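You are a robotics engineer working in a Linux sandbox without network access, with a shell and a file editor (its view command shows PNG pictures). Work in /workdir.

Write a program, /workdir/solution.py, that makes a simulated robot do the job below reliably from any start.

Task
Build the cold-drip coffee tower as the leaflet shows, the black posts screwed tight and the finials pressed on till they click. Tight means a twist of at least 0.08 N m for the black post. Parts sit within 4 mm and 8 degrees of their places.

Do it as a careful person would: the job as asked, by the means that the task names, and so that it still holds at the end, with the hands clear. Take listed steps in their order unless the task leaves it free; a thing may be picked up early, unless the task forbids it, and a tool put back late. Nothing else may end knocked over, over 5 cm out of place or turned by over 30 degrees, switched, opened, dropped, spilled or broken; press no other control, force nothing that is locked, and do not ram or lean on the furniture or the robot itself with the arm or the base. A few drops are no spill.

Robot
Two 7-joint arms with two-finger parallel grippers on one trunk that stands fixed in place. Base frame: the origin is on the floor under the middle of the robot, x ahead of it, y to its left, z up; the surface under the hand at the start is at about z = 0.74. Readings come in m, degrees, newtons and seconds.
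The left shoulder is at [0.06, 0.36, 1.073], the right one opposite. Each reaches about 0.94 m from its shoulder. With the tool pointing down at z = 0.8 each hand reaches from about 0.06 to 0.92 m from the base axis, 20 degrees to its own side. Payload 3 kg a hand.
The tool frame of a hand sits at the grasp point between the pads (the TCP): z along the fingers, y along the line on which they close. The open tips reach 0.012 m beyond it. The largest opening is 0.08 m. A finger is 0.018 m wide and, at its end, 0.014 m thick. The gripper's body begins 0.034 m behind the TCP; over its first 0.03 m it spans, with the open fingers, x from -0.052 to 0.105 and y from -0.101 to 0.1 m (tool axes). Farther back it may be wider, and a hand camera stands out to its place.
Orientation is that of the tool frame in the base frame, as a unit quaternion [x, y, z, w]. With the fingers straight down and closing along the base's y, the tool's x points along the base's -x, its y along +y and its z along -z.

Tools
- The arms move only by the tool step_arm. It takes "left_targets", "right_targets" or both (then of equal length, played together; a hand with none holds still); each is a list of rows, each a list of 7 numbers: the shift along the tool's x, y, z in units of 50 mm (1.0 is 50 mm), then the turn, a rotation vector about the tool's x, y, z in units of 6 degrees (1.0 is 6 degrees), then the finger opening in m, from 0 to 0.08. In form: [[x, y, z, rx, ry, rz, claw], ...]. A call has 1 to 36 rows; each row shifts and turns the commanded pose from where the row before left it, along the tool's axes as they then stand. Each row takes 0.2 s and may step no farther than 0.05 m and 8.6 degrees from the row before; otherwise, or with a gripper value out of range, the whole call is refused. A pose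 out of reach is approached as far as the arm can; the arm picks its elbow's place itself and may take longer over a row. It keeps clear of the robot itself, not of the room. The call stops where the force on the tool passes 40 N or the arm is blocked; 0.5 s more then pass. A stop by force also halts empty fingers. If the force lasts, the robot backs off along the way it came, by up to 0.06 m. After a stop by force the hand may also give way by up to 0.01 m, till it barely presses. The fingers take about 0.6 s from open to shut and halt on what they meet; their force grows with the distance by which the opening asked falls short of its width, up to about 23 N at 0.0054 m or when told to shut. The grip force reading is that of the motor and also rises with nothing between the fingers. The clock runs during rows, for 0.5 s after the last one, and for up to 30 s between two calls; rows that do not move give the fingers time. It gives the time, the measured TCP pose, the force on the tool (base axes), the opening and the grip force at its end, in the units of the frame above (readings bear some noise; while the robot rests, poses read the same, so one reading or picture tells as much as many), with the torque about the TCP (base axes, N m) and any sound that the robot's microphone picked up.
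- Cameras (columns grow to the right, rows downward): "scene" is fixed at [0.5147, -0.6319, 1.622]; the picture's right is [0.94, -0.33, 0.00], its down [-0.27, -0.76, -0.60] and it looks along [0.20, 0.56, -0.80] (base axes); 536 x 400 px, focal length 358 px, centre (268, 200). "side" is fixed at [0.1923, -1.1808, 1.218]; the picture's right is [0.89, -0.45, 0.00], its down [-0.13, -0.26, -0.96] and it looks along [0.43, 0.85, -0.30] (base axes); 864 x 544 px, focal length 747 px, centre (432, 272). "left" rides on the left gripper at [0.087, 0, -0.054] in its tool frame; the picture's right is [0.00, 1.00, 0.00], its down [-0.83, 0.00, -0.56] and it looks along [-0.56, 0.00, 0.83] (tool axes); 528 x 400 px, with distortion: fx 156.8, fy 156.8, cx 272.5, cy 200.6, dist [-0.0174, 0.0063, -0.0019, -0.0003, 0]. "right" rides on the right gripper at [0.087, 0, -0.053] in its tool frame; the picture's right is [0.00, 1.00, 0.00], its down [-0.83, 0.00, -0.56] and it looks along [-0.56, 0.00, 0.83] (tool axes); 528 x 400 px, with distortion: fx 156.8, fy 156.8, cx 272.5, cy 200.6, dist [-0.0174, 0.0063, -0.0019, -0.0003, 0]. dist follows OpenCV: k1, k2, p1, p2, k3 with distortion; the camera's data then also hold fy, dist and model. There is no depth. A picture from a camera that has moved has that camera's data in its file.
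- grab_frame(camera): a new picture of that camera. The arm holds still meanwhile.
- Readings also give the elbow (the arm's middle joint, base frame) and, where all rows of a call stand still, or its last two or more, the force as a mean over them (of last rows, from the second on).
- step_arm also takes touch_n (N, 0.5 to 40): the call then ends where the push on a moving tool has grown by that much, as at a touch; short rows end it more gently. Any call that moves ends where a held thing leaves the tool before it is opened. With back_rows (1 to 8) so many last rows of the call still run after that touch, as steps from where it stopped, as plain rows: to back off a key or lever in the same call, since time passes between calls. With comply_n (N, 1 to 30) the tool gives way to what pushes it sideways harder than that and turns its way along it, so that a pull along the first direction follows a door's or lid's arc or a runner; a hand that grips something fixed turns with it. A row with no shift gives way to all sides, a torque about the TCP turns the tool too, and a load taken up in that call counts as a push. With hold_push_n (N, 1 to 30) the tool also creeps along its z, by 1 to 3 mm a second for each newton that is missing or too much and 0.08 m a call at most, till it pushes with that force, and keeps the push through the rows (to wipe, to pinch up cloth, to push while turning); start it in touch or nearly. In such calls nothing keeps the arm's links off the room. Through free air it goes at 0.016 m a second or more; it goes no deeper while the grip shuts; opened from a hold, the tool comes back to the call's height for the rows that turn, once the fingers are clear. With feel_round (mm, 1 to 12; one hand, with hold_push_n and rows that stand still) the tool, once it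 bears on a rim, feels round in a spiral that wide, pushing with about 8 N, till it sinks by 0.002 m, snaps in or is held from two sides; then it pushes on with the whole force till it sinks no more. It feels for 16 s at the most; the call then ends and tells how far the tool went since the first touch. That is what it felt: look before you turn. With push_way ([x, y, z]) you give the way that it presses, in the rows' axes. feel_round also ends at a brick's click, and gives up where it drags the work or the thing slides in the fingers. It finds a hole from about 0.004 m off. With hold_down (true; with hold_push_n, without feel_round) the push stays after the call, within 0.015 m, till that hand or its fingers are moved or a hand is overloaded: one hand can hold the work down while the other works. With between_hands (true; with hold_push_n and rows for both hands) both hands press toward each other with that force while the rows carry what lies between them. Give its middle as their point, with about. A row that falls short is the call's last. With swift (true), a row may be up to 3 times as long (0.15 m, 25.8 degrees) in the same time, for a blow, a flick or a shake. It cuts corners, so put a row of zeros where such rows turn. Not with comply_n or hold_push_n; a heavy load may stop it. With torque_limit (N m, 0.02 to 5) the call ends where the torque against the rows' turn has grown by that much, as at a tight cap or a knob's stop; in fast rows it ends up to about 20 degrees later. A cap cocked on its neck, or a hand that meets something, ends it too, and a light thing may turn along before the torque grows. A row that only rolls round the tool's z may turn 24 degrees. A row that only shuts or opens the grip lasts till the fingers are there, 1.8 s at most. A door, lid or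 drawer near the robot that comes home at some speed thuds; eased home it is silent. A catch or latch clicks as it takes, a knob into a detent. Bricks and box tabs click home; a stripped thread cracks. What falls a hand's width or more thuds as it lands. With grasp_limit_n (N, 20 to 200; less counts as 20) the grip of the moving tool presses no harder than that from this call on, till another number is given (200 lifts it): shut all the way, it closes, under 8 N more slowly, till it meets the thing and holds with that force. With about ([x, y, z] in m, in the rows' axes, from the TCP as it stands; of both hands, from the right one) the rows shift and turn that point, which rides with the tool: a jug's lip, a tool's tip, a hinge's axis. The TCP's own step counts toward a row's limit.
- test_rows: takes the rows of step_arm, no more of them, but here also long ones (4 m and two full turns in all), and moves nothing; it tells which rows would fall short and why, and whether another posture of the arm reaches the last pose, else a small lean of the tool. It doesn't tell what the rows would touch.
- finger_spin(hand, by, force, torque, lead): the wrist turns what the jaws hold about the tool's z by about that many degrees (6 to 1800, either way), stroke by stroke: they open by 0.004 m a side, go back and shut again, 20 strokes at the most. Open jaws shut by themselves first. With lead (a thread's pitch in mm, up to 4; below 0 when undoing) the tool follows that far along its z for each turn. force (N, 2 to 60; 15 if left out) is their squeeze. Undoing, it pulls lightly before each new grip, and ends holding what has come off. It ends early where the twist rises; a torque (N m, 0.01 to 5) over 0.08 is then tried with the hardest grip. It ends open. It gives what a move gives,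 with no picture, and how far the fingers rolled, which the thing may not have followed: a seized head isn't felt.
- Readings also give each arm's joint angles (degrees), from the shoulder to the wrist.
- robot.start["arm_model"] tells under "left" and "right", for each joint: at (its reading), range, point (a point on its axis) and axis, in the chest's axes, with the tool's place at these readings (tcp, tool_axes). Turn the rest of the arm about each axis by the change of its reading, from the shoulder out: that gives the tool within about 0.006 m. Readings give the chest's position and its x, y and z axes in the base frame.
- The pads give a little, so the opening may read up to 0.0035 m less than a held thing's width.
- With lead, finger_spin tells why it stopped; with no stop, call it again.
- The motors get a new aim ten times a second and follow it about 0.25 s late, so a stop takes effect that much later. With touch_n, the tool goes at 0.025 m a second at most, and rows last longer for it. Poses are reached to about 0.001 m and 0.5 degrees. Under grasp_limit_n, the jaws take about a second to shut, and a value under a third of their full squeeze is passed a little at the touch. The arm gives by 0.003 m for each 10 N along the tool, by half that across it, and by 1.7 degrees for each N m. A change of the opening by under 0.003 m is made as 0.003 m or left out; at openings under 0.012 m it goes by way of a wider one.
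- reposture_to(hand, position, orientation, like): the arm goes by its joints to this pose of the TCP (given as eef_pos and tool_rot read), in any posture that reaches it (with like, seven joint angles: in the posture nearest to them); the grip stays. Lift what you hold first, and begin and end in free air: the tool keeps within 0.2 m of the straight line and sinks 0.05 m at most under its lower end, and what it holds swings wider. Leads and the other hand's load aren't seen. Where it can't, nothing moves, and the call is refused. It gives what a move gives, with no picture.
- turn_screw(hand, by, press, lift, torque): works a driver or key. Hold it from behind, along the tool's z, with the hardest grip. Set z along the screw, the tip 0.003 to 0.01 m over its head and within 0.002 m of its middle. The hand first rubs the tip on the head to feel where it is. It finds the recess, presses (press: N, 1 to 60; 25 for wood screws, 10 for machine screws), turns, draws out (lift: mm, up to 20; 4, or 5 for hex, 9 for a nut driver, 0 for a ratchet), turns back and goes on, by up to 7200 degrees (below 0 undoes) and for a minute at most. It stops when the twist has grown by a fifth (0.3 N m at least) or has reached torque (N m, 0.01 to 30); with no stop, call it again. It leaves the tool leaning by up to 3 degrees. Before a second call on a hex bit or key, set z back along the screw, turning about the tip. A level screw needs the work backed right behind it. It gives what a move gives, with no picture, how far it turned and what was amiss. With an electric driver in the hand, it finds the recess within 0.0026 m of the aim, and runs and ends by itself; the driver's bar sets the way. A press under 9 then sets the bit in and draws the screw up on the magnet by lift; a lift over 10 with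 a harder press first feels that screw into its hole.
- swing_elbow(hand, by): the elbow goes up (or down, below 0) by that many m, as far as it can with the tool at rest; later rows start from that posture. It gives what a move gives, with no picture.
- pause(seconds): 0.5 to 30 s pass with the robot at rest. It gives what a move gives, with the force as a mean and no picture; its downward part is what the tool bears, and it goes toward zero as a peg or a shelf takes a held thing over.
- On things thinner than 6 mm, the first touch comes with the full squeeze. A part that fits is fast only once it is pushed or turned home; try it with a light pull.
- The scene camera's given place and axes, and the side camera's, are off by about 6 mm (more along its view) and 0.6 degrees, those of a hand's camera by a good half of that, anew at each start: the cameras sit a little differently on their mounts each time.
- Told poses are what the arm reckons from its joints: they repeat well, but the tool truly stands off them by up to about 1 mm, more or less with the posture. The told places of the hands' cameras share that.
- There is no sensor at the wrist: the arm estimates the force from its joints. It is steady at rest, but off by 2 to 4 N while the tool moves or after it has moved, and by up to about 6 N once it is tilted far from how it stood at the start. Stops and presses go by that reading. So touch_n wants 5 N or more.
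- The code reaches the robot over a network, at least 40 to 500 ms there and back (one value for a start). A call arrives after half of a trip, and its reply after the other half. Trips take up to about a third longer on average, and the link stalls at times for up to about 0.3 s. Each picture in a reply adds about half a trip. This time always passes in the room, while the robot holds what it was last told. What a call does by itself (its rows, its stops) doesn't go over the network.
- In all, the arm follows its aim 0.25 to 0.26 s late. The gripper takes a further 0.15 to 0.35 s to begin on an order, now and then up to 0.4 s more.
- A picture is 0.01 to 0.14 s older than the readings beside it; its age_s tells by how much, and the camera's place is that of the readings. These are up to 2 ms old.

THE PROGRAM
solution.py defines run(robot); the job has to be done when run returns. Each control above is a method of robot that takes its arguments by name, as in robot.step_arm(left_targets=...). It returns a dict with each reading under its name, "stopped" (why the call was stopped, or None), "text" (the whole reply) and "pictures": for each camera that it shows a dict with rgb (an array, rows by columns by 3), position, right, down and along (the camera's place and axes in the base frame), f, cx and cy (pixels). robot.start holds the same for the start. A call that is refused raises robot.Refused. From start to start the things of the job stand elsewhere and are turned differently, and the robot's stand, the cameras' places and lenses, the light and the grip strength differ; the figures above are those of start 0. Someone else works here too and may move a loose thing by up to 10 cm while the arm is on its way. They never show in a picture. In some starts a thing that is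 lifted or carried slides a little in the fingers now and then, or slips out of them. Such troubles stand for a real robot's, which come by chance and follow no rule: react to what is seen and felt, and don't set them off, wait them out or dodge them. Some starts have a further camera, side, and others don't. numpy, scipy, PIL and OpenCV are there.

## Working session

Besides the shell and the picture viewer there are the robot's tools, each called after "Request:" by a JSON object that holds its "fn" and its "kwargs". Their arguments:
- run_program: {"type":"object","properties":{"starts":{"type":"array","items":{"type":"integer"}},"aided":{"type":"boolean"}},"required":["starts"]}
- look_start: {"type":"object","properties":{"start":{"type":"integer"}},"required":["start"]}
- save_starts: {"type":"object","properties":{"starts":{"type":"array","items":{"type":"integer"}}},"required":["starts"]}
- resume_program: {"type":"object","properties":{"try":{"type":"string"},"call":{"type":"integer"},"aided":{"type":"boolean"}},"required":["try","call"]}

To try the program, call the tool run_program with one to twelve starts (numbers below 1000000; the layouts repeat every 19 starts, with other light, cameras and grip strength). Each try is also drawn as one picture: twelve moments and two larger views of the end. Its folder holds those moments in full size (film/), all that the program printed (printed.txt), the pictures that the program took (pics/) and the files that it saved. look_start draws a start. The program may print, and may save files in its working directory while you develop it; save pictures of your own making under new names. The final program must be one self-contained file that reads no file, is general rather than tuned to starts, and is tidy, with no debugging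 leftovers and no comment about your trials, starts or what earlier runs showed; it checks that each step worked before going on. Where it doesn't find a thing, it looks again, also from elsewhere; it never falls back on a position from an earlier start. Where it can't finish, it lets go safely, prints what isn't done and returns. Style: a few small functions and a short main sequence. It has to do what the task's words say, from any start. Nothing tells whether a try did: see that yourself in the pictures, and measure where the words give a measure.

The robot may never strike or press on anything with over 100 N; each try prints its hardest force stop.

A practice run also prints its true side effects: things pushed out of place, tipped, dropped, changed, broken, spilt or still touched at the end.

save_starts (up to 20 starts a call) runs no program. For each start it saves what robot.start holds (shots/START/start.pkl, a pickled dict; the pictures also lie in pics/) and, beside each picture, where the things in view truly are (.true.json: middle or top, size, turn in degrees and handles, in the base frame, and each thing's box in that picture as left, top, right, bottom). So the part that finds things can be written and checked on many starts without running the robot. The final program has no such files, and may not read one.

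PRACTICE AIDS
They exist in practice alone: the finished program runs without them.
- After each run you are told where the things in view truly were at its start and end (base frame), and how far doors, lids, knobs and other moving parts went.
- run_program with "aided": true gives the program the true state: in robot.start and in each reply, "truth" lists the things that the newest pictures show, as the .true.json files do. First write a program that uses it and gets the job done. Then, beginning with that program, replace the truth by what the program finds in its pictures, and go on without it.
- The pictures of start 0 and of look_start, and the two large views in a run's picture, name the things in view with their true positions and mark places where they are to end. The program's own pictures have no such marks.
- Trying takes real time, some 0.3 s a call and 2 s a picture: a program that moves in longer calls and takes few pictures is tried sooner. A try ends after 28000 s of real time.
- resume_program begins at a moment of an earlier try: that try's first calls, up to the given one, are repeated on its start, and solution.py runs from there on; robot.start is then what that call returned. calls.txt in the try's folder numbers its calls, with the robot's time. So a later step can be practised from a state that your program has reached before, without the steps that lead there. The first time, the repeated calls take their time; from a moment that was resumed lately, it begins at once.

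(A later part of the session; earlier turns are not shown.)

```bash
cd /workdir && sed -n 298,405p src/g_job.py
```

```text
def spare_place(bench, hand):
    """A tool pose that sets the held part down where it was taken or, as a post's peg is easily missed, on the table."""
    load, tools = hand.load, []
    if load.stood and load.kind.endswith('post'):
        tools = [upright(pose.p, yaw) @ load.gripped.inverse() for yaw in range(0, 360, 20)
                 for _, pose in standing_places(bench, Part(load.kind, Pose(at_height(hand.pose.p, TABLE))), ())[:3]]
    return best_tool(hand, tools, 0.06, bench.room())[1] or load.taken


def put_down(bench, hand):
    """Sets down what the hand still holds, however low it hangs now. Either way it has to be looked for."""
    load, tool = hand.load, hand.load.taken
    hand.grip(0)
    if hand.opening > 0.003:
        sunk = 0.035 * (hand.opening < GRIPS[load.kind].width - 0.003)
        load.pose, load.width = load.gripped.shifted(-sunk * UP @ hand.pose.R), hand.opening
        if gap(hand.pose.p, tool.p) > 0.003:
            tool = spare_place(bench, hand)
            travel(bench, hand, hand.drawn_in(tool.shifted(UP * (sunk + 0.03))))
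        hand.move(tool.shifted(-UP * 0.004), step=0.004, touch_n=8)
    bench.lost.append((load.kind, hand.pose.p))
    let_go(hand)


# ---------------------------------------------------------------- making room

def table_spots(bench, part, radius, step):
    """Spots on the table, within reach of the part's hand, with this much room to the table's edges."""
    (front, right, _), shoulder = bench.edges, bench.hand_for(part.kind).shoulder
    spots = at_height(middle(part.kind, part.pose), TABLE) + grid(0.6, step)
    (x, y, _), span = spots.T, distances(spots, shoulder, shoulder)
    return spots[(front + radius + 0.01 < x) & (x < front + 0.42 - radius) & (right + 0.04 < y - radius)
                 & (y + radius < bench.walls[1] - 0.1) & (0.35 < span) & (span < 0.77)]


def best_few(places):
    """The cheapest of the places (cost, pose) that lie well apart."""
    few = []
    for cost, pose in sorted(places, key=lambda place: place[0]):
        if len(few) < 6 and all(gap(pose.p, other.p) > 0.05 for _, other in few):
            few.append((cost, pose))
    return few


def standing_places(bench, part, keep_clear):
    """Poses from which a part's hand can later take it straight from above, with their costs."""
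    radius, shoulder = SHAPES[part.kind].radius, bench.hand_for(part.kind).shoulder
    spots = table_spots(bench, part, radius, 0.02)
    free = beside(spots, bench.room([part]).columns).min(1) - radius
    tower = keep_clear[1] if keep_clear else bench.base.pose.p
    shadow = np.array([distances(tower[None], shoulder, spot)[0] for spot in spots])
    costs = (distances(spots, part.pose.p, part.pose.p) + 10 * (0.06 - free).clip(0) + 20 * (0.19 - shadow).clip(0)
             + 2 * (distances(spots, shoulder, shoulder) - 0.65).clip(0)
             + 10 * (bench.edges[0] + radius + 0.05 - spots[:, 0]).clip(0))
    usable = free > 0.01
    if keep_clear:
        usable &= distances(spots, *keep_clear) > DISC.radius + 0.018 + radius
    lean = 0 if standing(part.pose) else RIGHTING.get(part.kind, 0)
    return best_few((cost, leaning(spot + UP * radius * math.sin(math.radians(lean)), part.pose.yaw, lean))
                    for cost, spot in zip(costs[usable], spots[usable]))


def lying_places(bench, part):
    """Poses in which a part could lie so that its hand can take it slantwise by its top end, with their costs."""
    kind, hand, room, places = part.kind, bench.hand_for(part.kind), bench.room([part]), []
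    lean = 115 if part.pose.lean > 150 else LYING[kind]
    level, spots = resting(kind, np.zeros(3), 0, lean), table_spots(bench, part, SHAPES[kind].height / 2, 0.03)
    _, (slantwise,) = next(holds(Part(kind, resting(kind, np.zeros(3), 0, LYING[kind])), PITCHES[-1]))
    for spot, yaw in itertools.product(spots[beside(spots, room.columns).min(1) > 0.02], range(0, 360, 30)):
        pose, tool = upright(spot, yaw) @ level, upright(spot, yaw) @ slantwise
        if hand.reaches(tool) and gap(spot, part.pose.p) < 0.45:
            outline = np.array(columns_of(kind, pose))
            free = np.min(beside(outline, room.columns) - outline[:, 2:3])
            if free > 0.008:
                places.append((awkwardness(hand, tool, room, GRIPS[kind].width + 0.018) + 3 * gap(spot, part.pose.p)
                               + 20 * max(0, 0.03 - free), pose))
    return best_few(places)


def move_aside(bench, part, keep_clear=()):
    """Sets a part down on a better spot, off the stretch keep_clear, and upright if that can be done."""
    room, kind, places = bench.room([part]), part.kind, []
    if kind not in LYING and not standing(part.pose):
        raise Stuck(f'the {kind} lies upside down')
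    if kind != 'needle' and part.pose.lean < 150:
        places += standing_places(bench, part, keep_clear)
    if not standing(part.pose):
        detour = 5 + sum(cost for cost, _ in places[:1])
        places += [(detour + cost, pose) for cost, pose in lying_places(bench, part)]
    plans = [(plan_carry(hand, part, target, room), cost) for cost, target in places for hand in bench.hands]
    plan, _ = min(plans, key=lambda entry: entry[0].cost + entry[1], default=(NO_PLAN, 0))
    note('aside', kind, plan)
    if plan.cost > BLOCKED + 5:
        raise Stuck(f'there is no way to move the {kind}')
    hand, target = plan.hand, plan.put @ plan.take.inverse() @ part.pose
    carry(bench, part, plan, 0.02 if standing(part.pose) else 0.04)
    for _ in range(3):
        look_at_load(hand)
        tool = tool_for(hand, target)
        if (tool.inverse() @ hand.pose).lean < 3:
            break
        hand.go(hand.drawn_in(tool.shifted(UP * 0.04)))
    height = lower(hand, tool, 0.01)
    note('down', kind, hand, height)
    part.pose = hand.pose @ hand.load.pose
    part.pose = upright(at_height(part.pose.p, TABLE), part.pose.yaw) if standing(target) else part.pose
    bench.parts.append(part)
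    let_go(hand)
```

```bash
cd /workdir && cat src/f_plan.py src/e_hand.py
```

```text
# ---------------------------------------------------------------- planning grips and ways

# height: of the TCP over the part's underside; width: the opening that holds it;
# entry: how far over its seat the part first meets the tower; slack: from how far over it the part has gone in.
Grip = namedtuple('Grip', 'height width entry slack')
GRIPS = {
    'base': Grip(0.035, 0.0055, 0.0, 0.0),
    'black post': Grip(0.100, 0.0151, 0.012, 0.008),
    'carafe': Grip(0.090, 0.0475, 0.004, 0.0025),
    'shelf': Grip(0.0135, 0.0155, 0.024, 0.004),
    'cup': Grip(0.052, 0.0576, 0.014, 0.004),
    'filter': Grip(0.051, 0.0119, 0.057, 0.008),
    'sprinkler': Grip(0.019, 0.0562, 0.006, 0.0035),
    'brass post': Grip(0.080, 0.0151, 0.014, 0.006),
    'finial': Grip(0.016, 0.0187, 0.009, 0.005),
    'flask': Grip(0.094, 0.0515, 0.014, 0.004),
    'lid': Grip(0.019, 0.0536, 0.006, 0.0035),
    'needle': Grip(0.1205, 0.0173, 0.107, 0.004),
}
# Where along its axis a lying part can be gripped, and from what lean a part drops back onto its foot.
LYING_GRIPS = {'black post': (0.090, 0.060, 0.030), 'brass post': (0.070, 0.045, 0.020), 'finial': (0.011,),
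               'carafe': (0.086,), 'cup': (0.050, 0.030), 'flask': (0.095,), 'filter': (0.043,), 'needle': (0.121,)}
RIGHTING = {'finial': 24, 'filter': 28, 'cup': 10}
UPRIGHT_ONLY = ('shelf', 'filter', 'carafe')
PITCHES = (0, -7, -14, -21, -28, -35, -42, -49)
FAIR, BLOCKED = 5.0, 16.0
Plan = namedtuple('Plan', 'cost hand take put')
NO_PLAN = Plan(np.inf, None, None, None)
Room = namedtuple('Room', 'columns back left')


@dataclass(eq=False)
class Part:
    kind: str
    pose: Pose
    move_before: int = None
    moved: bool = False


def columns_of(kind, pose):
    """Upright cylinders (x, y, radius, top) that enclose a part."""
    if kind in THREEFOLD:
        hub, end = ((0.084, 0.020), (0.003, 0.032)) if kind == 'base' else ((0.042, 0.010), (0.015, 0.010))
        return [(*pose.p[:2], hub[0], pose.p[2] + hub[1])] + [
            (*pose.apply(POST_CIRCLE * heading(corner))[:2], end[0], pose.p[2] + end[1]) for corner in CORNERS]
    radii, heights = SHAPES[kind].profile.T
    if standing(pose):
        return [(*pose.p[:2], radius, pose.p[2] + heights[radii >= radius].max()) for radius in set(radii)]
    levels = np.linspace(0, heights[-1], 12)
    return [(x, y, radius, z + radius * math.sin(math.radians(pose.lean)))
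            for (x, y, z), radius in zip(pose.apply(np.outer(levels, UP)), np.interp(levels, heights, radii))]


def holder_columns(things):
    """Cylinders that enclose the rack under the posts and the stand under the needle."""
    posts = [pose.p[:2] for kind, pose in things if kind.endswith('post')]
    return ([(*(a + b) / 2, 0.024, TABLE + RACK) for a, b in itertools.product(posts, posts) if a[0] <= b[0]]
            + [(*pose.p[:2], 0.032, TABLE + RACK) for kind, pose in things if kind == 'needle'])


def top_of(kind, pose):
    return max(column[3] for column in columns_of(kind, pose))


def box_points(xs, ys, z):
    return [(x, y, z) for x in np.linspace(*xs, 2 + int((xs[1] - xs[0]) / 0.008))
            for y in np.linspace(*ys, 2 + int((ys[1] - ys[0]) / 0.008))]


PALM = np.array(box_points((-0.028, 0.020), (-0.101, 0.101), -0.034)
                + box_points((-0.052, -0.036), (-0.101, 0.101), -0.043)
                + box_points((0.028, 0.036), (-0.101, 0.101), -0.043)
                + box_points((0.044, 0.105), (-0.022, 0.022), -0.034)
                + [(x, y, -0.09) for x in (-0.052, 0.036) for y in np.linspace(-0.104, 0.104, 21)])


def finger_points(opening):
    return np.array([(x, side * (opening / 2 + y), z) for x in (-0.009, 0, 0.009) for side in (-1, 1)
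                     for z, thick in ((0.012, 0.014), (-0.004, 0.016), (-0.02, 0.02)) for y in (0, thick)])


def body_of(hand, pose, extra=()):
    """Points and radii that fill the palm, the extra points in the tool's axes, the wrist and the forearm."""
    wrist = hand.wrist(pose)
    back = unit(hand.shoulder + UP * 0.12 - wrist)
    inward = hand.sign * unit(np.cross(back, pose.R[:, 2]))
    along = np.repeat(np.arange(-0.04, 0.4, 0.04), 3)
    bulge = np.interp(along, [-0.04, 0, 0.06, 0.22], [0.01, 0.08, 0.08, 0]) * np.resize([0, 0.5, 1], len(along))
    groups = [(pose.apply(np.vstack([PALM, *extra])), 0.0),
              (pose.apply(np.outer([-0.13, -0.17, -0.21, -0.25], UP)), 0.046),
              (wrist + np.outer(along, back) + np.outer(bulge, inward), 0.053)]
    return np.vstack([points for points, _ in groups]), np.hstack([[r] * len(points) for points, r in groups])


def beside(points, columns):
    """How far each point is to the side of each column."""
    return np.hypot(points[:, :1] - columns[:, 0], points[:, 1:2] - columns[:, 1]) - columns[:, 2]


def clearance(hand, pose, room, opening=None):
    """How near the palm and forearm, and with an opening the fingers, come to anything."""
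    points, radii = body_of(hand, pose, [finger_points(opening)] if opening else [])
    columns = room.columns[room.columns[:, 3] > points[:, 2].min() - 0.05]
    aside, above = beside(points, columns), points[:, 2:] - columns[:, 3]
    things = np.where((aside > 0) & (above > 0), np.hypot(aside, above), np.maximum(aside, above)).min(1, initial=1)
    back = max(room.back, pose.p[0] + 0.03)
    walls = np.minimum(0.88 * (back - points[:, 0]) + 0.47 * (points[:, 2] - TABLE), room.left - points[:, 1])
    return min(np.min(things - radii), np.min(walls - radii) / 8 + 0.012, points[:len(PALM), 2].min() - TABLE)


def awkwardness(hand, tool, room, opening=None):
    """The cost of a tool pose: for passing near things, for a twisted or stretched arm and for having failed."""
    free, spare = clearance(hand, tool, room, opening), hand.spare_reach(tool)
    failures = sum(gap(pose.p, tool.p) < 0.03 and np.trace(pose.R.T @ tool.R) > 2.9 for pose in hand.failed)
    return (50 * max(0, 0.02 - free) + 2500 * max(0, 0.004 - free) + 0.3 * (hand.twist(tool) / 150) ** 2
            + 5 * max(0, 0.04 - spare) + 400 * max(0, 0.009 - spare) + max(0, 15 - hand.bend(tool)) / 10 + 3 * failures)


def holds(part, pitch):
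    """For each way to hold a part: its pose in the tool's axes, and the tool poses that take it so."""
    kind, pose = part.kind, part.pose
    point, yaws = UP * GRIPS[kind].height, range(0, 360, 10)
    if kind == 'shelf':
        point, yaws = point - heading(0) * (Shelf.hub + Shelf.bore) / 2, CORNERS
        tools = [pose @ tool_pose(point, yaw, pitch) for yaw in (90, -90)]
    elif standing(pose):
        tools = [pose @ tool_pose(point, 0, pitch)]
    elif pose.lean > 150:
        tools = [tool_pose(pose.apply(UP * SHAPES[kind].height / 3), pose.yaw, pitch)]
    else:
        yaws = [0]
        tools = [tool_pose(pose.apply(UP * z), pose.yaw + flip, pitch) for z in LYING_GRIPS[kind] for flip in (0, 180)]
    for tool in tools:
        tips = tool.apply(finger_points(0))[:, 2].min()
        held = tool.shifted(UP * max(0, underside(kind, pose) + 0.0015 - tips)).inverse() @ pose
        yield held, [pose @ upright([0, 0, 0], yaw) @ held.inverse() for yaw in yaws]


def best_tool(hand, tools, lift, room, opening=None):
    """The least awkward of these tool poses, and its cost."""
    return min(((awkwardness(hand, tool, room, opening), tool) for tool in tools
                if hand.reaches(tool) and hand.reaches(tool.shifted(UP * lift))),
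               key=lambda option: option[0], default=(np.inf, None))


def above_floor(room, part):
    """The room without what the part lies on."""
    return room._replace(columns=room.columns[room.columns[:, 3] > underside(part.kind, part.pose) + 0.003])


def plan_carry(hand, part, target, room, entry=0.0, pitches=PITCHES):
    """The cheapest way for this hand to take the part and to set it down at the target, if there is one."""
    best, around = NO_PLAN, above_floor(room, part)
    yaws = CORNERS if part.kind == 'shelf' else range(0, 360, 10) if target and standing(target) else [0]
    targets = [Pose(target.p, turn(UP * yaw) @ target.R) for yaw in yaws] if target else []
    for pitch in pitches:
        extra = abs(pitch) / (12 if standing(part.pose) else 50)
        for held, takes in holds(part, pitch) if best.cost > extra else ():
            taking, take = best_tool(hand, takes, 0.03, around, GRIPS[part.kind].width + 0.018)
            if taking + extra < best.cost:
                puts = [pose @ held.inverse() for pose in targets]
                putting, put = best_tool(hand, puts, entry + 0.012, room) if puts else (0, None)
                best = min(best, Plan(taking + putting + extra, hand, take, put), key=lambda plan: plan.cost)
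    return best


def passing_height(hand, pose, columns, margin):
    """The least height of the TCP at which the hand and its load pass over everything here."""
    extra = [finger_points(max(hand.opening, hand.claw))]
    if hand.load:
        extra.append(np.vstack(hulls_of(hand.load.kind, hand.load.pose))[::5])
        if not hand.load.stood:
            extra.append(-UP @ pose.R * (SHAPES[hand.load.kind].height + 0.01))
    points, radii = body_of(hand, pose, extra)
    tops = np.where(beside(points, columns) < radii[:, None] + margin, columns[:, 3], TABLE).max(1)
    return pose.p[2] + np.max(tops + radii + margin - points[:, 2])


def way_over(hand, start, via, goal, columns):
    """Poses from over start, by way of a point, to over the goal. They rise once and sink once, and only as
    far as they must with a load; an empty hand keeps well up."""
    corners = np.array([start.p, via, goal.p])
    marks = np.cumsum([0, gap(start.p, via) + 1e-6, gap(via, goal.p) + 1e-6])
    spin, tilt = hand.swing(start, goal)
    rows = max(marks[-1] / (0.025 if hand.load else 0.04), math.hypot(spin, np.linalg.norm(tilt)) / 7.7)
    poses = [Pose([np.interp(share * marks[-1], marks, axis) for axis in corners.T],
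                  turn(UP * spin * share) @ start.R @ turn(tilt * share))
             for share in np.linspace(0, 1, math.ceil(rows) + 1)]
    heights = np.r_[start.p[2], np.zeros(len(poses) - 2), goal.p[2]]
    for _ in range(2):
        needs = [passing_height(hand, pose, columns, 0.016 if hand.load else 0.022) for pose in poses]
        heights = np.maximum(heights, ndimage.maximum_filter1d(needs, 3 if hand.load else 7))
        heights = np.minimum(np.maximum.accumulate(heights), np.maximum.accumulate(heights[::-1])[::-1])
        poses = [hand.drawn_in(Pose(at_height(pose.p, z), pose.R)) for pose, z in zip(poses, heights)]
    return poses


def low_way(hand, start, goal, room, front):
    """The way for a load that keeps it lowest, with little detour."""
    vias = [start.p + reach * heading(angle) for reach in (0.07, 0.14) for angle in range(0, 360, 24)]
    vias = [via for via in vias if via[0] > min(front + 0.07, start.p[0]) and via[0] < room.back - 0.05
            and via[1] < max(room.left - 0.11, start.p[1]) and 0.33 < gap(via, hand.shoulder) < 0.78]
    ways = [way_over(hand, start, via, goal, room.columns) for via in [(start.p + goal.p) / 2] + vias]
    return min(ways, key=lambda way: sum(gap(a.p, b.p) * (b.p[2] - start.p[2] + 0.05) for a, b in zip(way, way[1:])))


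def distances(points, start, end):
    """The horizontal distances of points from the stretch between start and end."""
    way, offsets = (end - start)[:2], points[:, :2] - start[:2]
    share = np.clip(offsets @ way / (way @ way + 1e-12), 0, 1)
    return np.linalg.norm(offsets - np.outer(share, way), axis=1)


# ---------------------------------------------------------------- the arms

OPEN = 0.08
FLANGE, WRIST_OFFSET, UPPER_ARM, FOREARM = 0.207, 0.088, 0.3266, 0.3928
REST_JOINTS = [0, 11, 0, 70, 0, 100, 0]


class Trouble(Exception):
    """A step went wrong and may be tried again."""


class Stuck(Exception):
    """The job cannot go on."""


@dataclass
class Load:
    """What a hand holds: its pose in the tool's axes, now and at first, where the tool took it, whether it
    stood there, and its width between the fingers."""
    kind: str
    pose: Pose
    gripped: Pose
    taken: Pose
    stood: bool
    width: float


def tool_pose(point, yaw, pitch=0.0):
    """Fingers down, the camera behind them as seen along yaw, and the tips pitched along yaw."""
    return Pose(point, turn(UP * yaw) @ turn([0, -pitch, 0]) @ np.diag([-1.0, 1.0, -1.0]))


def eased(length):
    """The shares of a move at the ends of its rows, for a length in full steps."""
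    steps = np.ones(max(1, math.ceil(length)))
    if length > 1.5:
        steps = np.r_[0.5, steps[1:], 0.5]
    return np.cumsum(steps) / steps.sum()


class Hand:
    def __init__(self, robot, side):
        self.robot, self.side, self.sign = robot, side, 1 if side == 'left' else -1
        self.shoulder = np.add(robot.start['chest position'], [0.06, 0.36 * self.sign, 0])
        self.rest = tool_pose([0.68, 0.36, 1.2] if side == 'left' else [0.68, -0.42, 1.2], 0)
        self.mount, self.offset = Pose([0, 0, 0]), np.zeros(3)
        self.claw = OPEN
        self.load = None
        self.heard = ''
        self.failed = []
        self.read(robot.start)

    def read(self, reply):
        self.reply = reply
        self.pose = Pose(reply[f'{self.side}_eef_pos'], Rotation.from_quat(reply[f'{self.side}_tool_rot']).as_matrix())
        self.opening = reply[f'{self.side}_opening']
        self.force = np.array(reply[f'{self.side}_force'])
        self.joints = reply[f'{self.side}_joint angles']
        self.heard += str(reply.get('heard', ''))
        return reply['stopped']

    def azimuth(self, point):
        return bearing(point - self.shoulder)

    def twist(self, pose):
        """The angle of the last joint, which ranges from -209 to 119."""
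        return wrap((pose.yaw - self.azimuth(pose.p)) * self.sign + 45) - 45

    def facing(self, point, twist):
        """The pose, fingers down, with this twist of the last joint."""
        return tool_pose(point, self.azimuth(point) + twist * self.sign)

    def wrist(self, pose):
        axis = pose.R[:, 2]
        flange = pose.p - FLANGE * axis
        return flange - WRIST_OFFSET * unit(flange - self.shoulder - (flange - self.shoulder) @ axis * axis)

    def spare_reach(self, pose):
        return UPPER_ARM + FOREARM - np.linalg.norm(self.wrist(pose) - self.shoulder)

    def bend(self, pose):
        """The angle between the forearm and the fingers."""
        line = self.wrist(pose) - self.shoulder
        span = np.linalg.norm(line)
        corner = math.acos(min(1, (FOREARM ** 2 + span ** 2 - UPPER_ARM ** 2) / (2 * FOREARM * span)))
        return math.degrees(math.acos(line @ pose.R[:, 2] / span) - corner) - 12

    def reaches(self, pose):
        return (self.spare_reach(pose) > 0.002 and -197 < self.twist(pose) < 107
                and self.bend(pose) > 0 and pose.lean > 127)

    def drawn_in(self, pose):
        """The pose, drawn toward the shoulder till it is within reach."""
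        while self.spare_reach(pose) < 0.004:
            pose = pose.shifted(-0.003 * heading(self.azimuth(pose.p)))
        return pose

    def swing(self, start, end):
        """The spin about the vertical, the way that the wrist can go, and the tilt that lead from start to end."""
        spin = (self.twist(end) - self.twist(start)) * self.sign + wrap(self.azimuth(end.p) - self.azimuth(start.p))
        return spin, turn_of(start.R.T @ turn(-UP * spin) @ end.R)

    def between(self, start, end, step):
        """The poses of the rows from start to end."""
        spin, tilt = self.swing(start, end)
        length = max(np.linalg.norm(end.p - start.p) / step, math.hypot(spin, np.linalg.norm(tilt)) / 7.8)
        return [Pose(start.p + share * (end.p - start.p), turn(UP * spin * share) @ start.R @ turn(tilt * share))
                for share in eased(length)]

    def move(self, *stations, step=0.045, **options):
        """Goes through the poses and tells why it was stopped, if it was."""
        path = [self.pose]
        for station in stations:
            path += self.between(path[-1], station, step)
        steps = [before.inverse() @ after for before, after in zip(path, path[1:])]
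        steps = [s for s in steps[:-1] if np.linalg.norm(s.p) + np.linalg.norm(turn_of(s.R)) > 1e-6] + steps[-1:]
        rows = [[*map(float, s.p / 0.05), *map(float, turn_of(s.R) / 6), float(self.claw)] for s in steps]
        for first in range(0, len(rows), 36):
            if self.read(self.robot.step_arm(**{f'{self.side}_targets': rows[first:first + 36]}, **options)):
                break
        return self.reply['stopped']

    def go(self, *stations, step=0.045):
        """Moves through free air and makes sure of arriving."""
        for _ in range(3):
            if self.move(*stations, step=step):
                break
            miss = self.pose.inverse() @ stations[-1]
            if np.linalg.norm(miss.p) < 0.002 and miss.lean < 1 and abs(miss.yaw) < 1:
                return
            stations = stations[-1:]
        self.check_load()
        self.failed.append(stations[-1])
        raise Trouble(f'the {self.side} arm does not get to {stations[-1].p.round(3)}')

    def check_load(self):
        if self.load and self.opening < self.load.width - 0.003:
            raise Trouble(f'the {self.load.kind} has slipped in the fingers')

    def straighten(self):
        """Brings the elbow back up, in the rest pose."""
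        orientation = Rotation.from_matrix(self.rest.R).as_quat()
        self.read(self.robot.reposture_to(hand=self.side, position=self.rest.p.tolist(),
                                          orientation=orientation.tolist(), like=REST_JOINTS))

    def rise(self, by):
        self.move(self.drawn_in(self.pose.shifted(UP * by)))

    def grip(self, opening):
        self.claw = float(np.clip(opening, 0, OPEN))
        self.read(self.robot.step_arm(**{f'{self.side}_targets': [[0.0] * 6 + [self.claw]]}))

    def camera(self, picture):
        return told_camera(picture).shifted(-self.offset) @ self.mount

    def look(self):
        picture = self.robot.grab_frame(camera=self.side)['pictures'][self.side]
        return View(picture, self.camera(picture), self.pose, self.opening)
```

```bash
cd /workdir && cat src/c_vision.py src/d_search.py
```

```text
# ---------------------------------------------------------------- pictures and fitting

Fit = namedtuple('Fit', 'pose support camera')
FAINTLY, CLEARLY = 0.35, 0.42


def sample(image, uv):
    flat = uv.reshape(-1, uv.shape[-2], 2).astype(np.float32)
    values = cv2.remap(image, flat, None, cv2.INTER_LINEAR, borderMode=cv2.BORDER_REPLICATE)
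    return values.reshape(uv.shape[:-1] + image.shape[2:])


def told_camera(picture):
    return Pose(picture['position'], np.array([picture['right'], picture['down'], picture['along']]).T)


def finger_hulls(opening):
    """Point sets, in the tool's axes, that enclose the fingers."""
    hulls = []
    for side in (-1, 1):
        for levels in (((0.0125, 0.0095, 0, 0.014), (-0.010, 0.0100, 0, 0.016)),
                       ((-0.010, 0.0100, 0, 0.016), (-0.045, 0.0125, 0, 0.028))):
            hulls.append(np.array([(x, side * (opening / 2 + y), z) for z, half, *span in levels
                                   for x in (-half, half) for y in span]))
    return hulls


class View:
    """A hand camera's picture, balanced so that the table is grey, with the gripper masked out."""

    def __init__(self, picture, camera, tool, opening):
        self.picture, self.camera, self.tool = picture, camera, tool
        rgb = picture['rgb'].astype(np.float32)
        self.free = np.zeros(rgb.shape[:2], np.uint8)
        self.free[2:int(0.8 * len(rgb)), 2:-2] = 1
        self.cover([tool.apply(hull) for hull in finger_hulls(opening)])
        pixels = rgb[::3, ::3][self.free[::3, ::3] > 0]
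        light = pixels.mean(1)
        plain = pixels[(light > np.percentile(light, 50)) & (np.ptp(pixels, axis=1) < 0.25 * light)]
        self.white = np.median(plain if len(plain) > 200 else pixels, 0).clip(20)

    @property
    def rgb(self):
        return self.picture['rgb'].astype(np.float32) / self.white

    @cached_property
    def tones(self):
        """Brightness and two colour differences, in proportion to the light."""
        red, green, blue = cv2.split(self.rgb ** 2)
        return cv2.merge([(red + green + blue) / 3, 1.3 * (red - blue), 1.3 * (green - blue)])

    @cached_property
    def grain(self):
        """The direction of the edges at each pixel, as a vector at twice the angle."""
        smooth = cv2.GaussianBlur(self.tones, (0, 0), 0.7)
        slope = cv2.Sobel(smooth, -1, 1, 0, scale=1 / 8) + 1j * cv2.Sobel(smooth, -1, 0, 1, scale=1 / 8)
        level = np.sqrt(cv2.GaussianBlur(self.tones[..., 0], (0, 0), 2.5) + 0.003)
        doubled = np.sum(slope ** 2, 2) / (np.sum(np.abs(slope) ** 2, 2) + (0.05 * level * (level + 0.12)) ** 2)
        return cv2.GaussianBlur(cv2.merge([doubled.real, doubled.imag]), (0, 0), 0.6) * self.free[..., None]

    def cover(self, hulls):
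        """Masks what lies behind the convex hulls of these point sets."""
        for hull in hulls:
            corners = cv2.convexHull(np.round(self.project(hull).clip(-5000, 5000)).astype(np.int32))
            cv2.fillConvexPoly(self.free, corners, 0)
            cv2.polylines(self.free, [corners], True, 0, 3)

    def project(self, points, camera=None):
        camera, lens = camera or self.camera, self.picture
        local = (points - camera.p) @ camera.R
        depth = np.maximum(local[..., 2], 1e-3)
        x, y = (local[..., 0] / depth).clip(-4, 4), (local[..., 1] / depth).clip(-4, 4)
        k1, k2, p1, p2, k3 = lens.get('dist', np.zeros(5))
        r = np.minimum(x * x + y * y, 5)
        gain = 1 + r * (k1 + r * (k2 + r * k3))
        u = x * gain + 2 * p1 * x * y + p2 * (r + 2 * x * x)
        v = y * gain + 2 * p2 * x * y + p1 * (r + 2 * y * y)
        return np.stack([u * lens['f'] + lens['cx'], v * lens.get('fy', lens['f']) + lens['cy']], -1)

    def sees(self, uv):
        u = np.clip(uv[..., 0] + 0.5, 0, self.free.shape[1] - 1).astype(int)
        v = np.clip(uv[..., 1] + 0.5, 0, self.free.shape[0] - 1).astype(int)
        return self.free[v, u] > 0

    def edges(self, uv, normals, dark_line, reach):
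        """For each point, the offset along its normal of the best edge within reach, and its strength."""
        steps = np.arange(-reach - 2.5, reach + 2.6, 0.5)
        across = uv[:, None] + steps[:, None] * normals[:, None]
        along = (normals[:, ::-1] * [1, -1])[:, None]
        tones = sum(sample(self.tones, across + shift * along) for shift in (-1, 0, 1)) / 3
        slope = np.linalg.norm(ndimage.gaussian_filter1d(tones, 1.4, axis=1, order=1), axis=2) * 2
        trough = ndimage.gaussian_filter1d(tones[..., 0], 2.2, axis=1, order=2) * 8
        level = np.sqrt(ndimage.gaussian_filter1d(tones[..., 0], 5, axis=1) + 0.003)
        level *= 2 * (level + 0.12)
        strength = np.where(dark_line[:, None], trough, slope)
        left, middle, right = strength[:, :-2], strength[:, 1:-1], strength[:, 2:]
        peaks = (middle >= left) & (middle > right) & (np.abs(steps[1:-1]) <= reach)
        contrast = np.where(peaks & self.sees(across[:, 1:-1]), middle / level[:, 1:-1], 0).clip(0)
        best = np.argmax(np.sqrt(contrast) * np.exp(-0.7 * (steps[1:-1] / reach) ** 2), 1)
        pick = np.arange(len(uv)), best
        bend = np.minimum(left[pick] - 2 * middle[pick] + right[pick], -1e-9)
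        return steps[1:-1][best] + np.clip(0.25 * (left[pick] - right[pick]) / bend, -0.5, 0.5), contrast[pick]


Trace = namedtuple('Trace', 'points uv normals dark_line say')


def trace(shape, pose, view, camera):
    """The outline's points that the camera sees. say weighs them so that all directions count alike."""
    outline = shape.outline(pose.inverse().apply(camera.p))
    uv = view.project(pose.apply(outline.points), camera)
    seen = view.sees(uv)
    outline, uv = chosen(outline, seen), uv[seen]
    normals = (view.project(pose.apply(outline.points + 1e-4 * outline.tangents), camera) - uv)[:, ::-1] * [1, -1]
    normals /= np.linalg.norm(normals, axis=1, keepdims=True) + 1e-12
    say = np.sum(normals @ np.linalg.inv(normals.T @ normals + np.eye(2)) * normals, 1)
    return Trace(outline.points, uv, normals, outline.dark_line, say * len(uv) / (say.sum() + 1e-9))


def fit(shape, pose, views, play, reaches=(3, 2, 2), pivot=None, camera_play=np.zeros(6)):
    """Moves a shape onto its edges in the views.

    play tells how far the pose may be off, along and about the level axes of a pivot (0 locks an axis),
    and camera_play the same for the camera's mount. support is the share of the outline that was found.
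    """
    pivot = pivot or upright(pose.apply(UP * shape.height / 2), pose.yaw)
    on_pivot, scale = pivot.inverse() @ pose, np.r_[play, camera_play]
    loose = np.flatnonzero(scale)
    state, support = np.zeros(len(loose)), 0.0

    def placed(values):
        change = np.zeros(12)
        change[loose] = values * scale[loose]
        return pivot.nudged(change[:6]) @ on_pivot, Pose([0, 0, 0]).nudged(change[6:])

    def misses(values, traces):
        now, mount = placed(values)
        return np.concatenate([np.sum((view.project(now.apply(t.points), view.camera @ mount) - t.uv) * t.normals, 1)
                               for view, t in traces])

    for reach in reaches:
        now, mount = placed(state)
        traces = [(view, t) for view in views if len((t := trace(shape, now, view, view.camera @ mount)).uv) > 9]
        if not traces:
            return Fit(now, 0.0, mount)
        offset, contrast = np.hstack([view.edges(t.uv, t.normals, t.dark_line, reach) for view, t in traces])
        weight = np.clip((contrast - 0.02) / 0.06, 0, 1)
        slope = np.array([misses(state + 1e-3 * axis, traces) / 1e-3 for axis in np.eye(len(loose))])
        slope, step = slope.reshape(len(loose), len(offset)).T, np.zeros(len(loose))
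        for tolerance in np.geomspace(reach, 0.2 * reach, 6):
            trust = weight / (1 + ((slope @ step - offset) / tolerance) ** 2) ** 2
            step = np.linalg.solve(slope.T * trust @ slope + np.eye(len(loose)), slope.T * trust @ offset - state)
        state = state + step
        support = np.average(weight * np.exp(-0.5 * ((slope @ step - offset) / 0.7) ** 2),
                             weights=np.concatenate([t.say for _, t in traces]))
    now, mount = placed(state)
    return Fit(now, float(support), mount)


def scan(shape, pose, views, shifts):
    """For each shift of the pose, how well the outline runs along edges in the views."""
    total, count = np.zeros(len(shifts)), 1
    for view in views:
        whole = trace(shape, pose, view, view.camera)
        points, _, normals, _, say = (column[::1 + len(column) // 120] for column in whole)
        if len(points):
            grain = sample(view.grain, view.project(pose.apply(points) + shifts[:, None]))
            doubled = say * (normals @ [1, 1j]) ** 2
            total += grain[..., 0] @ doubled.real + grain[..., 1] @ doubled.imag
            count += say.sum()
    return total / count


def likelier(expected, other):
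    """The fit at the expected place, unless the other one is clearly better."""
    return other if other.support > max(CLEARLY, expected.support + 0.15) else expected


def locate(shape, poses, shifts, views, play, pivot=None):
    """The best of a few fits that begin at the likeliest of these poses and shifts."""
    scores = np.array([scan(shape, pose, views, shifts) for pose in poses])
    results = []
    for _ in range(3):
        which, where = np.unravel_index(np.argmax(scores), scores.shape)
        results.append(fit(shape, poses[which].shifted(shifts[where]), views, play, pivot=pivot))
        scores[which, np.linalg.norm(shifts - shifts[where], axis=1) < 0.003] = -1
    return max(results, key=lambda result: result.support)


# ---------------------------------------------------------------- searching

CELL = 0.002
RACK = 0.012
COUNTS = {'base': 1, 'shelf': 2, 'brass post': 3, 'black post': 3, 'needle': 1, 'lid': 1, 'finial': 3,
          'flask': 1, 'carafe': 1, 'cup': 1, 'sprinkler': 1, 'filter': 1}
CORES = {'base': 0.084, 'shelf': 0.04, 'black post': 0.012, 'brass post': 0.012, 'needle': 0.02, 'lid': 0.028,
         'finial': 0.01, 'flask': 0.034, 'carafe': 0.036, 'cup': 0.027, 'sprinkler': 0.027, 'filter': 0.019}
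RACKED = ('black post', 'brass post', 'needle')

# What gives a part away: (feature, height over the table, inner radius, outer radius, weight).
SIGNS = {
    'base': [('wood', 16, 0, 78, 0.8), ('rim', 16, 81, 86, 0.4)],
    'shelf': [('wood', 10, 28, 37, 0.9), ('wood', 10, 0, 14, -0.8), ('rim', 10, 23, 27, 0.3)],
    'black post': [('black', z, 0, 4, 0.35) for z in (50, 88, 115)] + [('black', 88, 20, 24, -0.6)],
    'brass post': [('brass', z, 0, 4, 0.35) for z in (30, 60, 88)],
    'needle': [('brass', 127, 0, 6, 0.9), ('brass', 88, 0, 6, -0.3), ('wood', 10, 10, 16, 0.4)],
    'lid': [('wood', 16, 8, 24, 0.8), ('wood', 16, 38, 42, -1.0), ('rim', 16, 26, 30, 0.4)],
    'finial': [('brass', 10, 0, 6, 1.1), ('brass', 10, 20, 26, -1.0), ('wood', 10, 18, 26, -0.6)],
    'flask': [('rim', 97, 23, 27, 0.8), ('rim', 72, 33, 37, 0.6)],
    'carafe': [('rim', 88, 21, 25, 0.8), ('rim', 54, 35, 39, 0.6)],
    'cup': [('rim', 60, 26, 30, 1.0), ('rim', 10, 20, 25, 0.4)],
    'sprinkler': [('rim', 16, 22, 30, 1.4), ('wood', 16, 0, 24, -1.0)],
    'filter': [('rim', 5, 18, 22, 0.9), ('rim', 46, 4, 8, 0.7), ('wood', 5, 0, 18, -1.0)],
}
FALLEN_SIGNS = {
    'black post': [('black', 10, 0, 5, 0.6), ('black', 10, 0, 50, 3.0)],
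    'brass post': [('brass', 10, 0, 5, 0.6), ('brass', 10, 0, 40, 3.0)],
    'needle': [('brass', 9, 0, 6, 1.0)],
    'finial': [('brass', 10, 0, 6, 1.0)],
}


def ramp(value, low, high):
    return np.clip((value - low) / (high - low), 0, 1)


def likeness(rgb, feature):
    """How much the pixels look like wood, brass, black plastic, bare table or, with its direction, a rim."""
    red, green, blue = cv2.split(rgb)
    if feature == 'rim':
        light = np.log(cv2.GaussianBlur((red + green + blue) / 3, (0, 0), 0.7) + 0.1)
        slope = cv2.Sobel(light, -1, 0, 1, scale=1 / 8) + 1j * cv2.Sobel(light, -1, 1, 0, scale=1 / 8)
        return slope ** 2 / (np.abs(slope) ** 2 + 0.02 ** 2)
    if feature == 'black':
        return ramp(red, 0.3, 0.17)
    warmth, gold = (red - green) / (red + 0.05), (green - blue) / (red + 0.05)
    if feature == 'table':
        return ramp(red, 0.5, 0.7) * ramp(np.abs(warmth), 0.12, 0.07)
    brass = ramp(gold, 0.2, 0.34) * ramp(warmth, -0.02, 0.04)
    return brass if feature == 'brass' else ramp(warmth, 0.07, 0.14) * (1 - brass)


class Map:
    """What the views show on level planes over a rectangle of the table."""

    def __init__(self, views, low, high):
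        self.views, self.layers = views, {}
        self.grid = np.stack(np.meshgrid(np.arange(low[0], high[0], CELL), np.arange(low[1], high[1], CELL),
                                         [0.0], indexing='ij'), -1)[:, :, 0].astype(np.float32)

    def layer(self, feature, height):
        """The mean of a feature over the views, of which the nearest count most."""
        if (feature, height) not in self.layers:
            points, weights, total = self.grid[::4, ::4] + UP * (TABLE + height * MM), 1e-3, 0
            for view in self.views:
                nearness = (0.3 / np.linalg.norm(points - view.camera.p, axis=2)) ** 6
                fine = cv2.resize(np.dstack([view.project(points), nearness]).astype(np.float32), None, fx=4, fy=4)
                fine = np.roll(fine, (-1, -1), (0, 1))[:self.grid.shape[0], :self.grid.shape[1]]
                weight = view.sees(fine[..., :2]) * fine[..., 2]
                weights, total = weights + weight, total + weight * likeness(sample(view.rgb, fine[..., :2]), feature)
            self.layers[feature, height] = total / weights
        return self.layers[feature, height]

    def score(self, signs):
        total = 0
        for feature, height, inner, outer, weight in signs:
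            span = np.arange(-math.ceil(outer * MM / CELL), math.ceil(outer * MM / CELL) + 1) * CELL / MM
            offsets = span[:, None] + 1j * span
            ring = (np.abs(offsets) >= inner) & (np.abs(offsets) <= outer)
            kernel = ring * (np.exp(-2j * np.angle(offsets)) if feature == 'rim' else 1) / ring.sum()
            total = total + weight * signal.fftconvolve(self.layer(feature, height), kernel, 'same').real
        return total

    def lying_score(self, kind):
        """How well each place shows a lying part, by its colour or else by its outline."""
        if kind in FALLEN_SIGNS:
            return self.score(FALLEN_SIGNS[kind])
        spots, centre = self.grid[::2, ::2], self.grid.mean((0, 1))
        scores = [scan(FALLEN[kind], resting(kind, at_height(centre, TABLE), yaw, LYING[kind]), self.views,
                       spots.reshape(-1, 3) - centre) for yaw in range(0, 360, 10)]
        return cv2.resize(np.max(scores, 0).reshape(spots.shape[:2]), self.grid.shape[1::-1])

    def peaks(self, score, allowed, count, apart=0.01):
        """The places with the best scores, and these scores."""
        score = np.where(allowed, score, 0)
        tops = np.argwhere((score == ndimage.maximum_filter(score, 2 * round(apart / CELL) + 1)) & (score > 0.15))
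        tops = sorted(map(tuple, tops), key=lambda top: -score[top])[:count]
        return [(self.grid[top].astype(float), float(score[top])) for top in tops]

    def table_edges(self):
        """The table's front edge and its right and left ends."""
        labels, _ = ndimage.label(ndimage.binary_opening(self.layer('table', 0) > 0.4, iterations=4))
        top = labels == np.argmax(np.bincount(labels[labels > 0]))
        rows, columns = np.flatnonzero(top.sum(1) * CELL > 0.3), np.flatnonzero(top.sum(0) * CELL > 0.12)
        return self.grid[rows[0], 0, 0], self.grid[0, columns[0], 1], self.grid[0, columns[-1], 1]


def nearest_views(views, point, count):
    seeing = [view for view in views if view.sees(view.project(point))]
    return sorted(seeing, key=lambda view: np.linalg.norm(view.camera.p - point))[:count]


def measure(kind, place, views, reach=0.006):
    """Fits a part that stands near this place."""
    views = nearest_views(views, place, 4)
    yaws = {'base': range(0, 120, 5), 'shelf': range(0, 120, 6)}.get(kind, [0])
    play = [0.003, 0.003, 0, 0, 0, 3 * (kind in THREEFOLD)]
    if kind == 'base':
        place, reach = locate(DISC, [Pose(place)], grid(0.012, 0.002), views, play[:5] + [0]).pose.p, 0
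        yaws = [max(yaws, key=lambda yaw: fit(STUDS, upright(place, yaw), views, np.zeros(6), [2]).support)]
    return locate(SHAPES[kind], [upright(place, yaw) for yaw in yaws], grid(reach, 0.002), views, play)


def unclaimed(chart, kind, others, edges):
    """Where on the map a part could be, given the other parts (kind, pose) and the table's edges."""
    x, y = chart.grid[..., 0], chart.grid[..., 1]
    allowed = (x > edges[0] - 0.03) & (x < edges[0] + 0.52) & (y > edges[1])
    for other, pose in others:
        allowed &= np.hypot(x - pose.p[0], y - pose.p[1]) > CORES[other] + CORES[kind]
    return allowed


def search(chart, kind, count, others, edges):
    """The poses of up to count standing parts of a kind, the best first."""
    found = []
    peaks = chart.peaks(chart.score(SIGNS[kind]), unclaimed(chart, kind, others, edges), count + 3)
    for place, score in peaks:
        if score > peaks[min(count, len(peaks)) - 1][1] - 0.3:
            result = measure(kind, at_height(place, TABLE + RACK * (kind in RACKED)), chart.views, 0.01)
            found.append((score + result.support, result.pose))
    found.sort(key=lambda entry: -entry[0])
    return [pose for merit, pose in found[:count] if merit > 0.9]


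def any_pose(kind, place, views, reach, guess=None):
    """The best fit of a part near this place: standing, lying, leaning or upside down, on the table or on
    something low. With a guess at its pose, the search is finer."""
    place, sway = at_height(place, TABLE), 0.5 if SHAPES[kind].height > 0.05 else 3
    flat = grid(reach, max(0.0015, reach / 10))
    raised = np.vstack([flat + UP * z for z in (0, RACK, DISC.height)])

    def best(poses, shifts, tilts):
        return locate(shape_of(kind, poses[0]), poses, shifts, views, [0.002, 0.002, 0.002, *tilts, 3])
    results = [best([upright(place, yaw) for yaw in (range(0, 120, 6) if kind == 'shelf' else [0])], raised, (sway, sway))]
    if kind in LYING:
        slants = (-12, -6, 0, 6, 12) if guess and kind in RACKED else (0,)
        results.append(best([resting(kind, place, yaw, LYING[kind] + slant) for yaw in range(0, 360, 8)
                             for slant in slants], raised, (0, 4)))
    if kind in ('cup', 'lid', 'sprinkler'):
        results.append(best([resting(kind, place, 0, 180)], raised, (sway, sway)))
    leaners = [best([guess], grid(0.003, 0.0015), (2, 2))] if guess else []
    if kind not in RACKED + THREEFOLD:
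        leaners.append(best([resting(kind, place, yaw, lean) for yaw in range(0, 360, 20) for lean in (10, 18, 26)],
                            flat, (3, 3)))
    return reduce(likelier, leaners, max(results, key=lambda result: result.support))


def settled(kind, pose):
    """The pose, made to rest squarely on the table, a holder or the base where it nearly does."""
    if pose.lean < 5:
        pose = upright(pose.p, pose.yaw)
    drop = min(TABLE + np.array([0, RACK, DISC.height]) - underside(kind, pose), key=abs)
    return pose.shifted(UP * drop * (abs(drop) < 0.003))


def search_fallen(chart, kind, others, edges, views):
    """Yields fits for a part that may have come to rest in any way, the best first."""
    allowed = unclaimed(chart, 'finial', [other for other in others if other[0] == kind != 'shelf'], edges)
    allowed &= np.abs(chart.grid[..., 0] - edges[0] - 0.24) < 0.23
    scores = [chart.score(SIGNS[kind])] + ([chart.lying_score(kind)] if kind in LYING else [])
    places = [place for score in scores for place, _ in chart.peaks(score, allowed, 9 // len(scores), 0.02)]
    reach = 0.06 if kind == 'needle' else 0.03 if kind in RACKED else 0.015
    results = [any_pose(kind, place, nearest_views(views, place, 3), reach) for place in places]
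    claimed = [middle(*other) for other in others]
    for result in sorted(results, key=lambda result: -result.support):
        if result.support > FAINTLY and np.linalg.norm(claimed - middle(kind, result.pose), axis=1).min() > 0.014:
            claimed.append(middle(kind, result.pose))
            yield result
```

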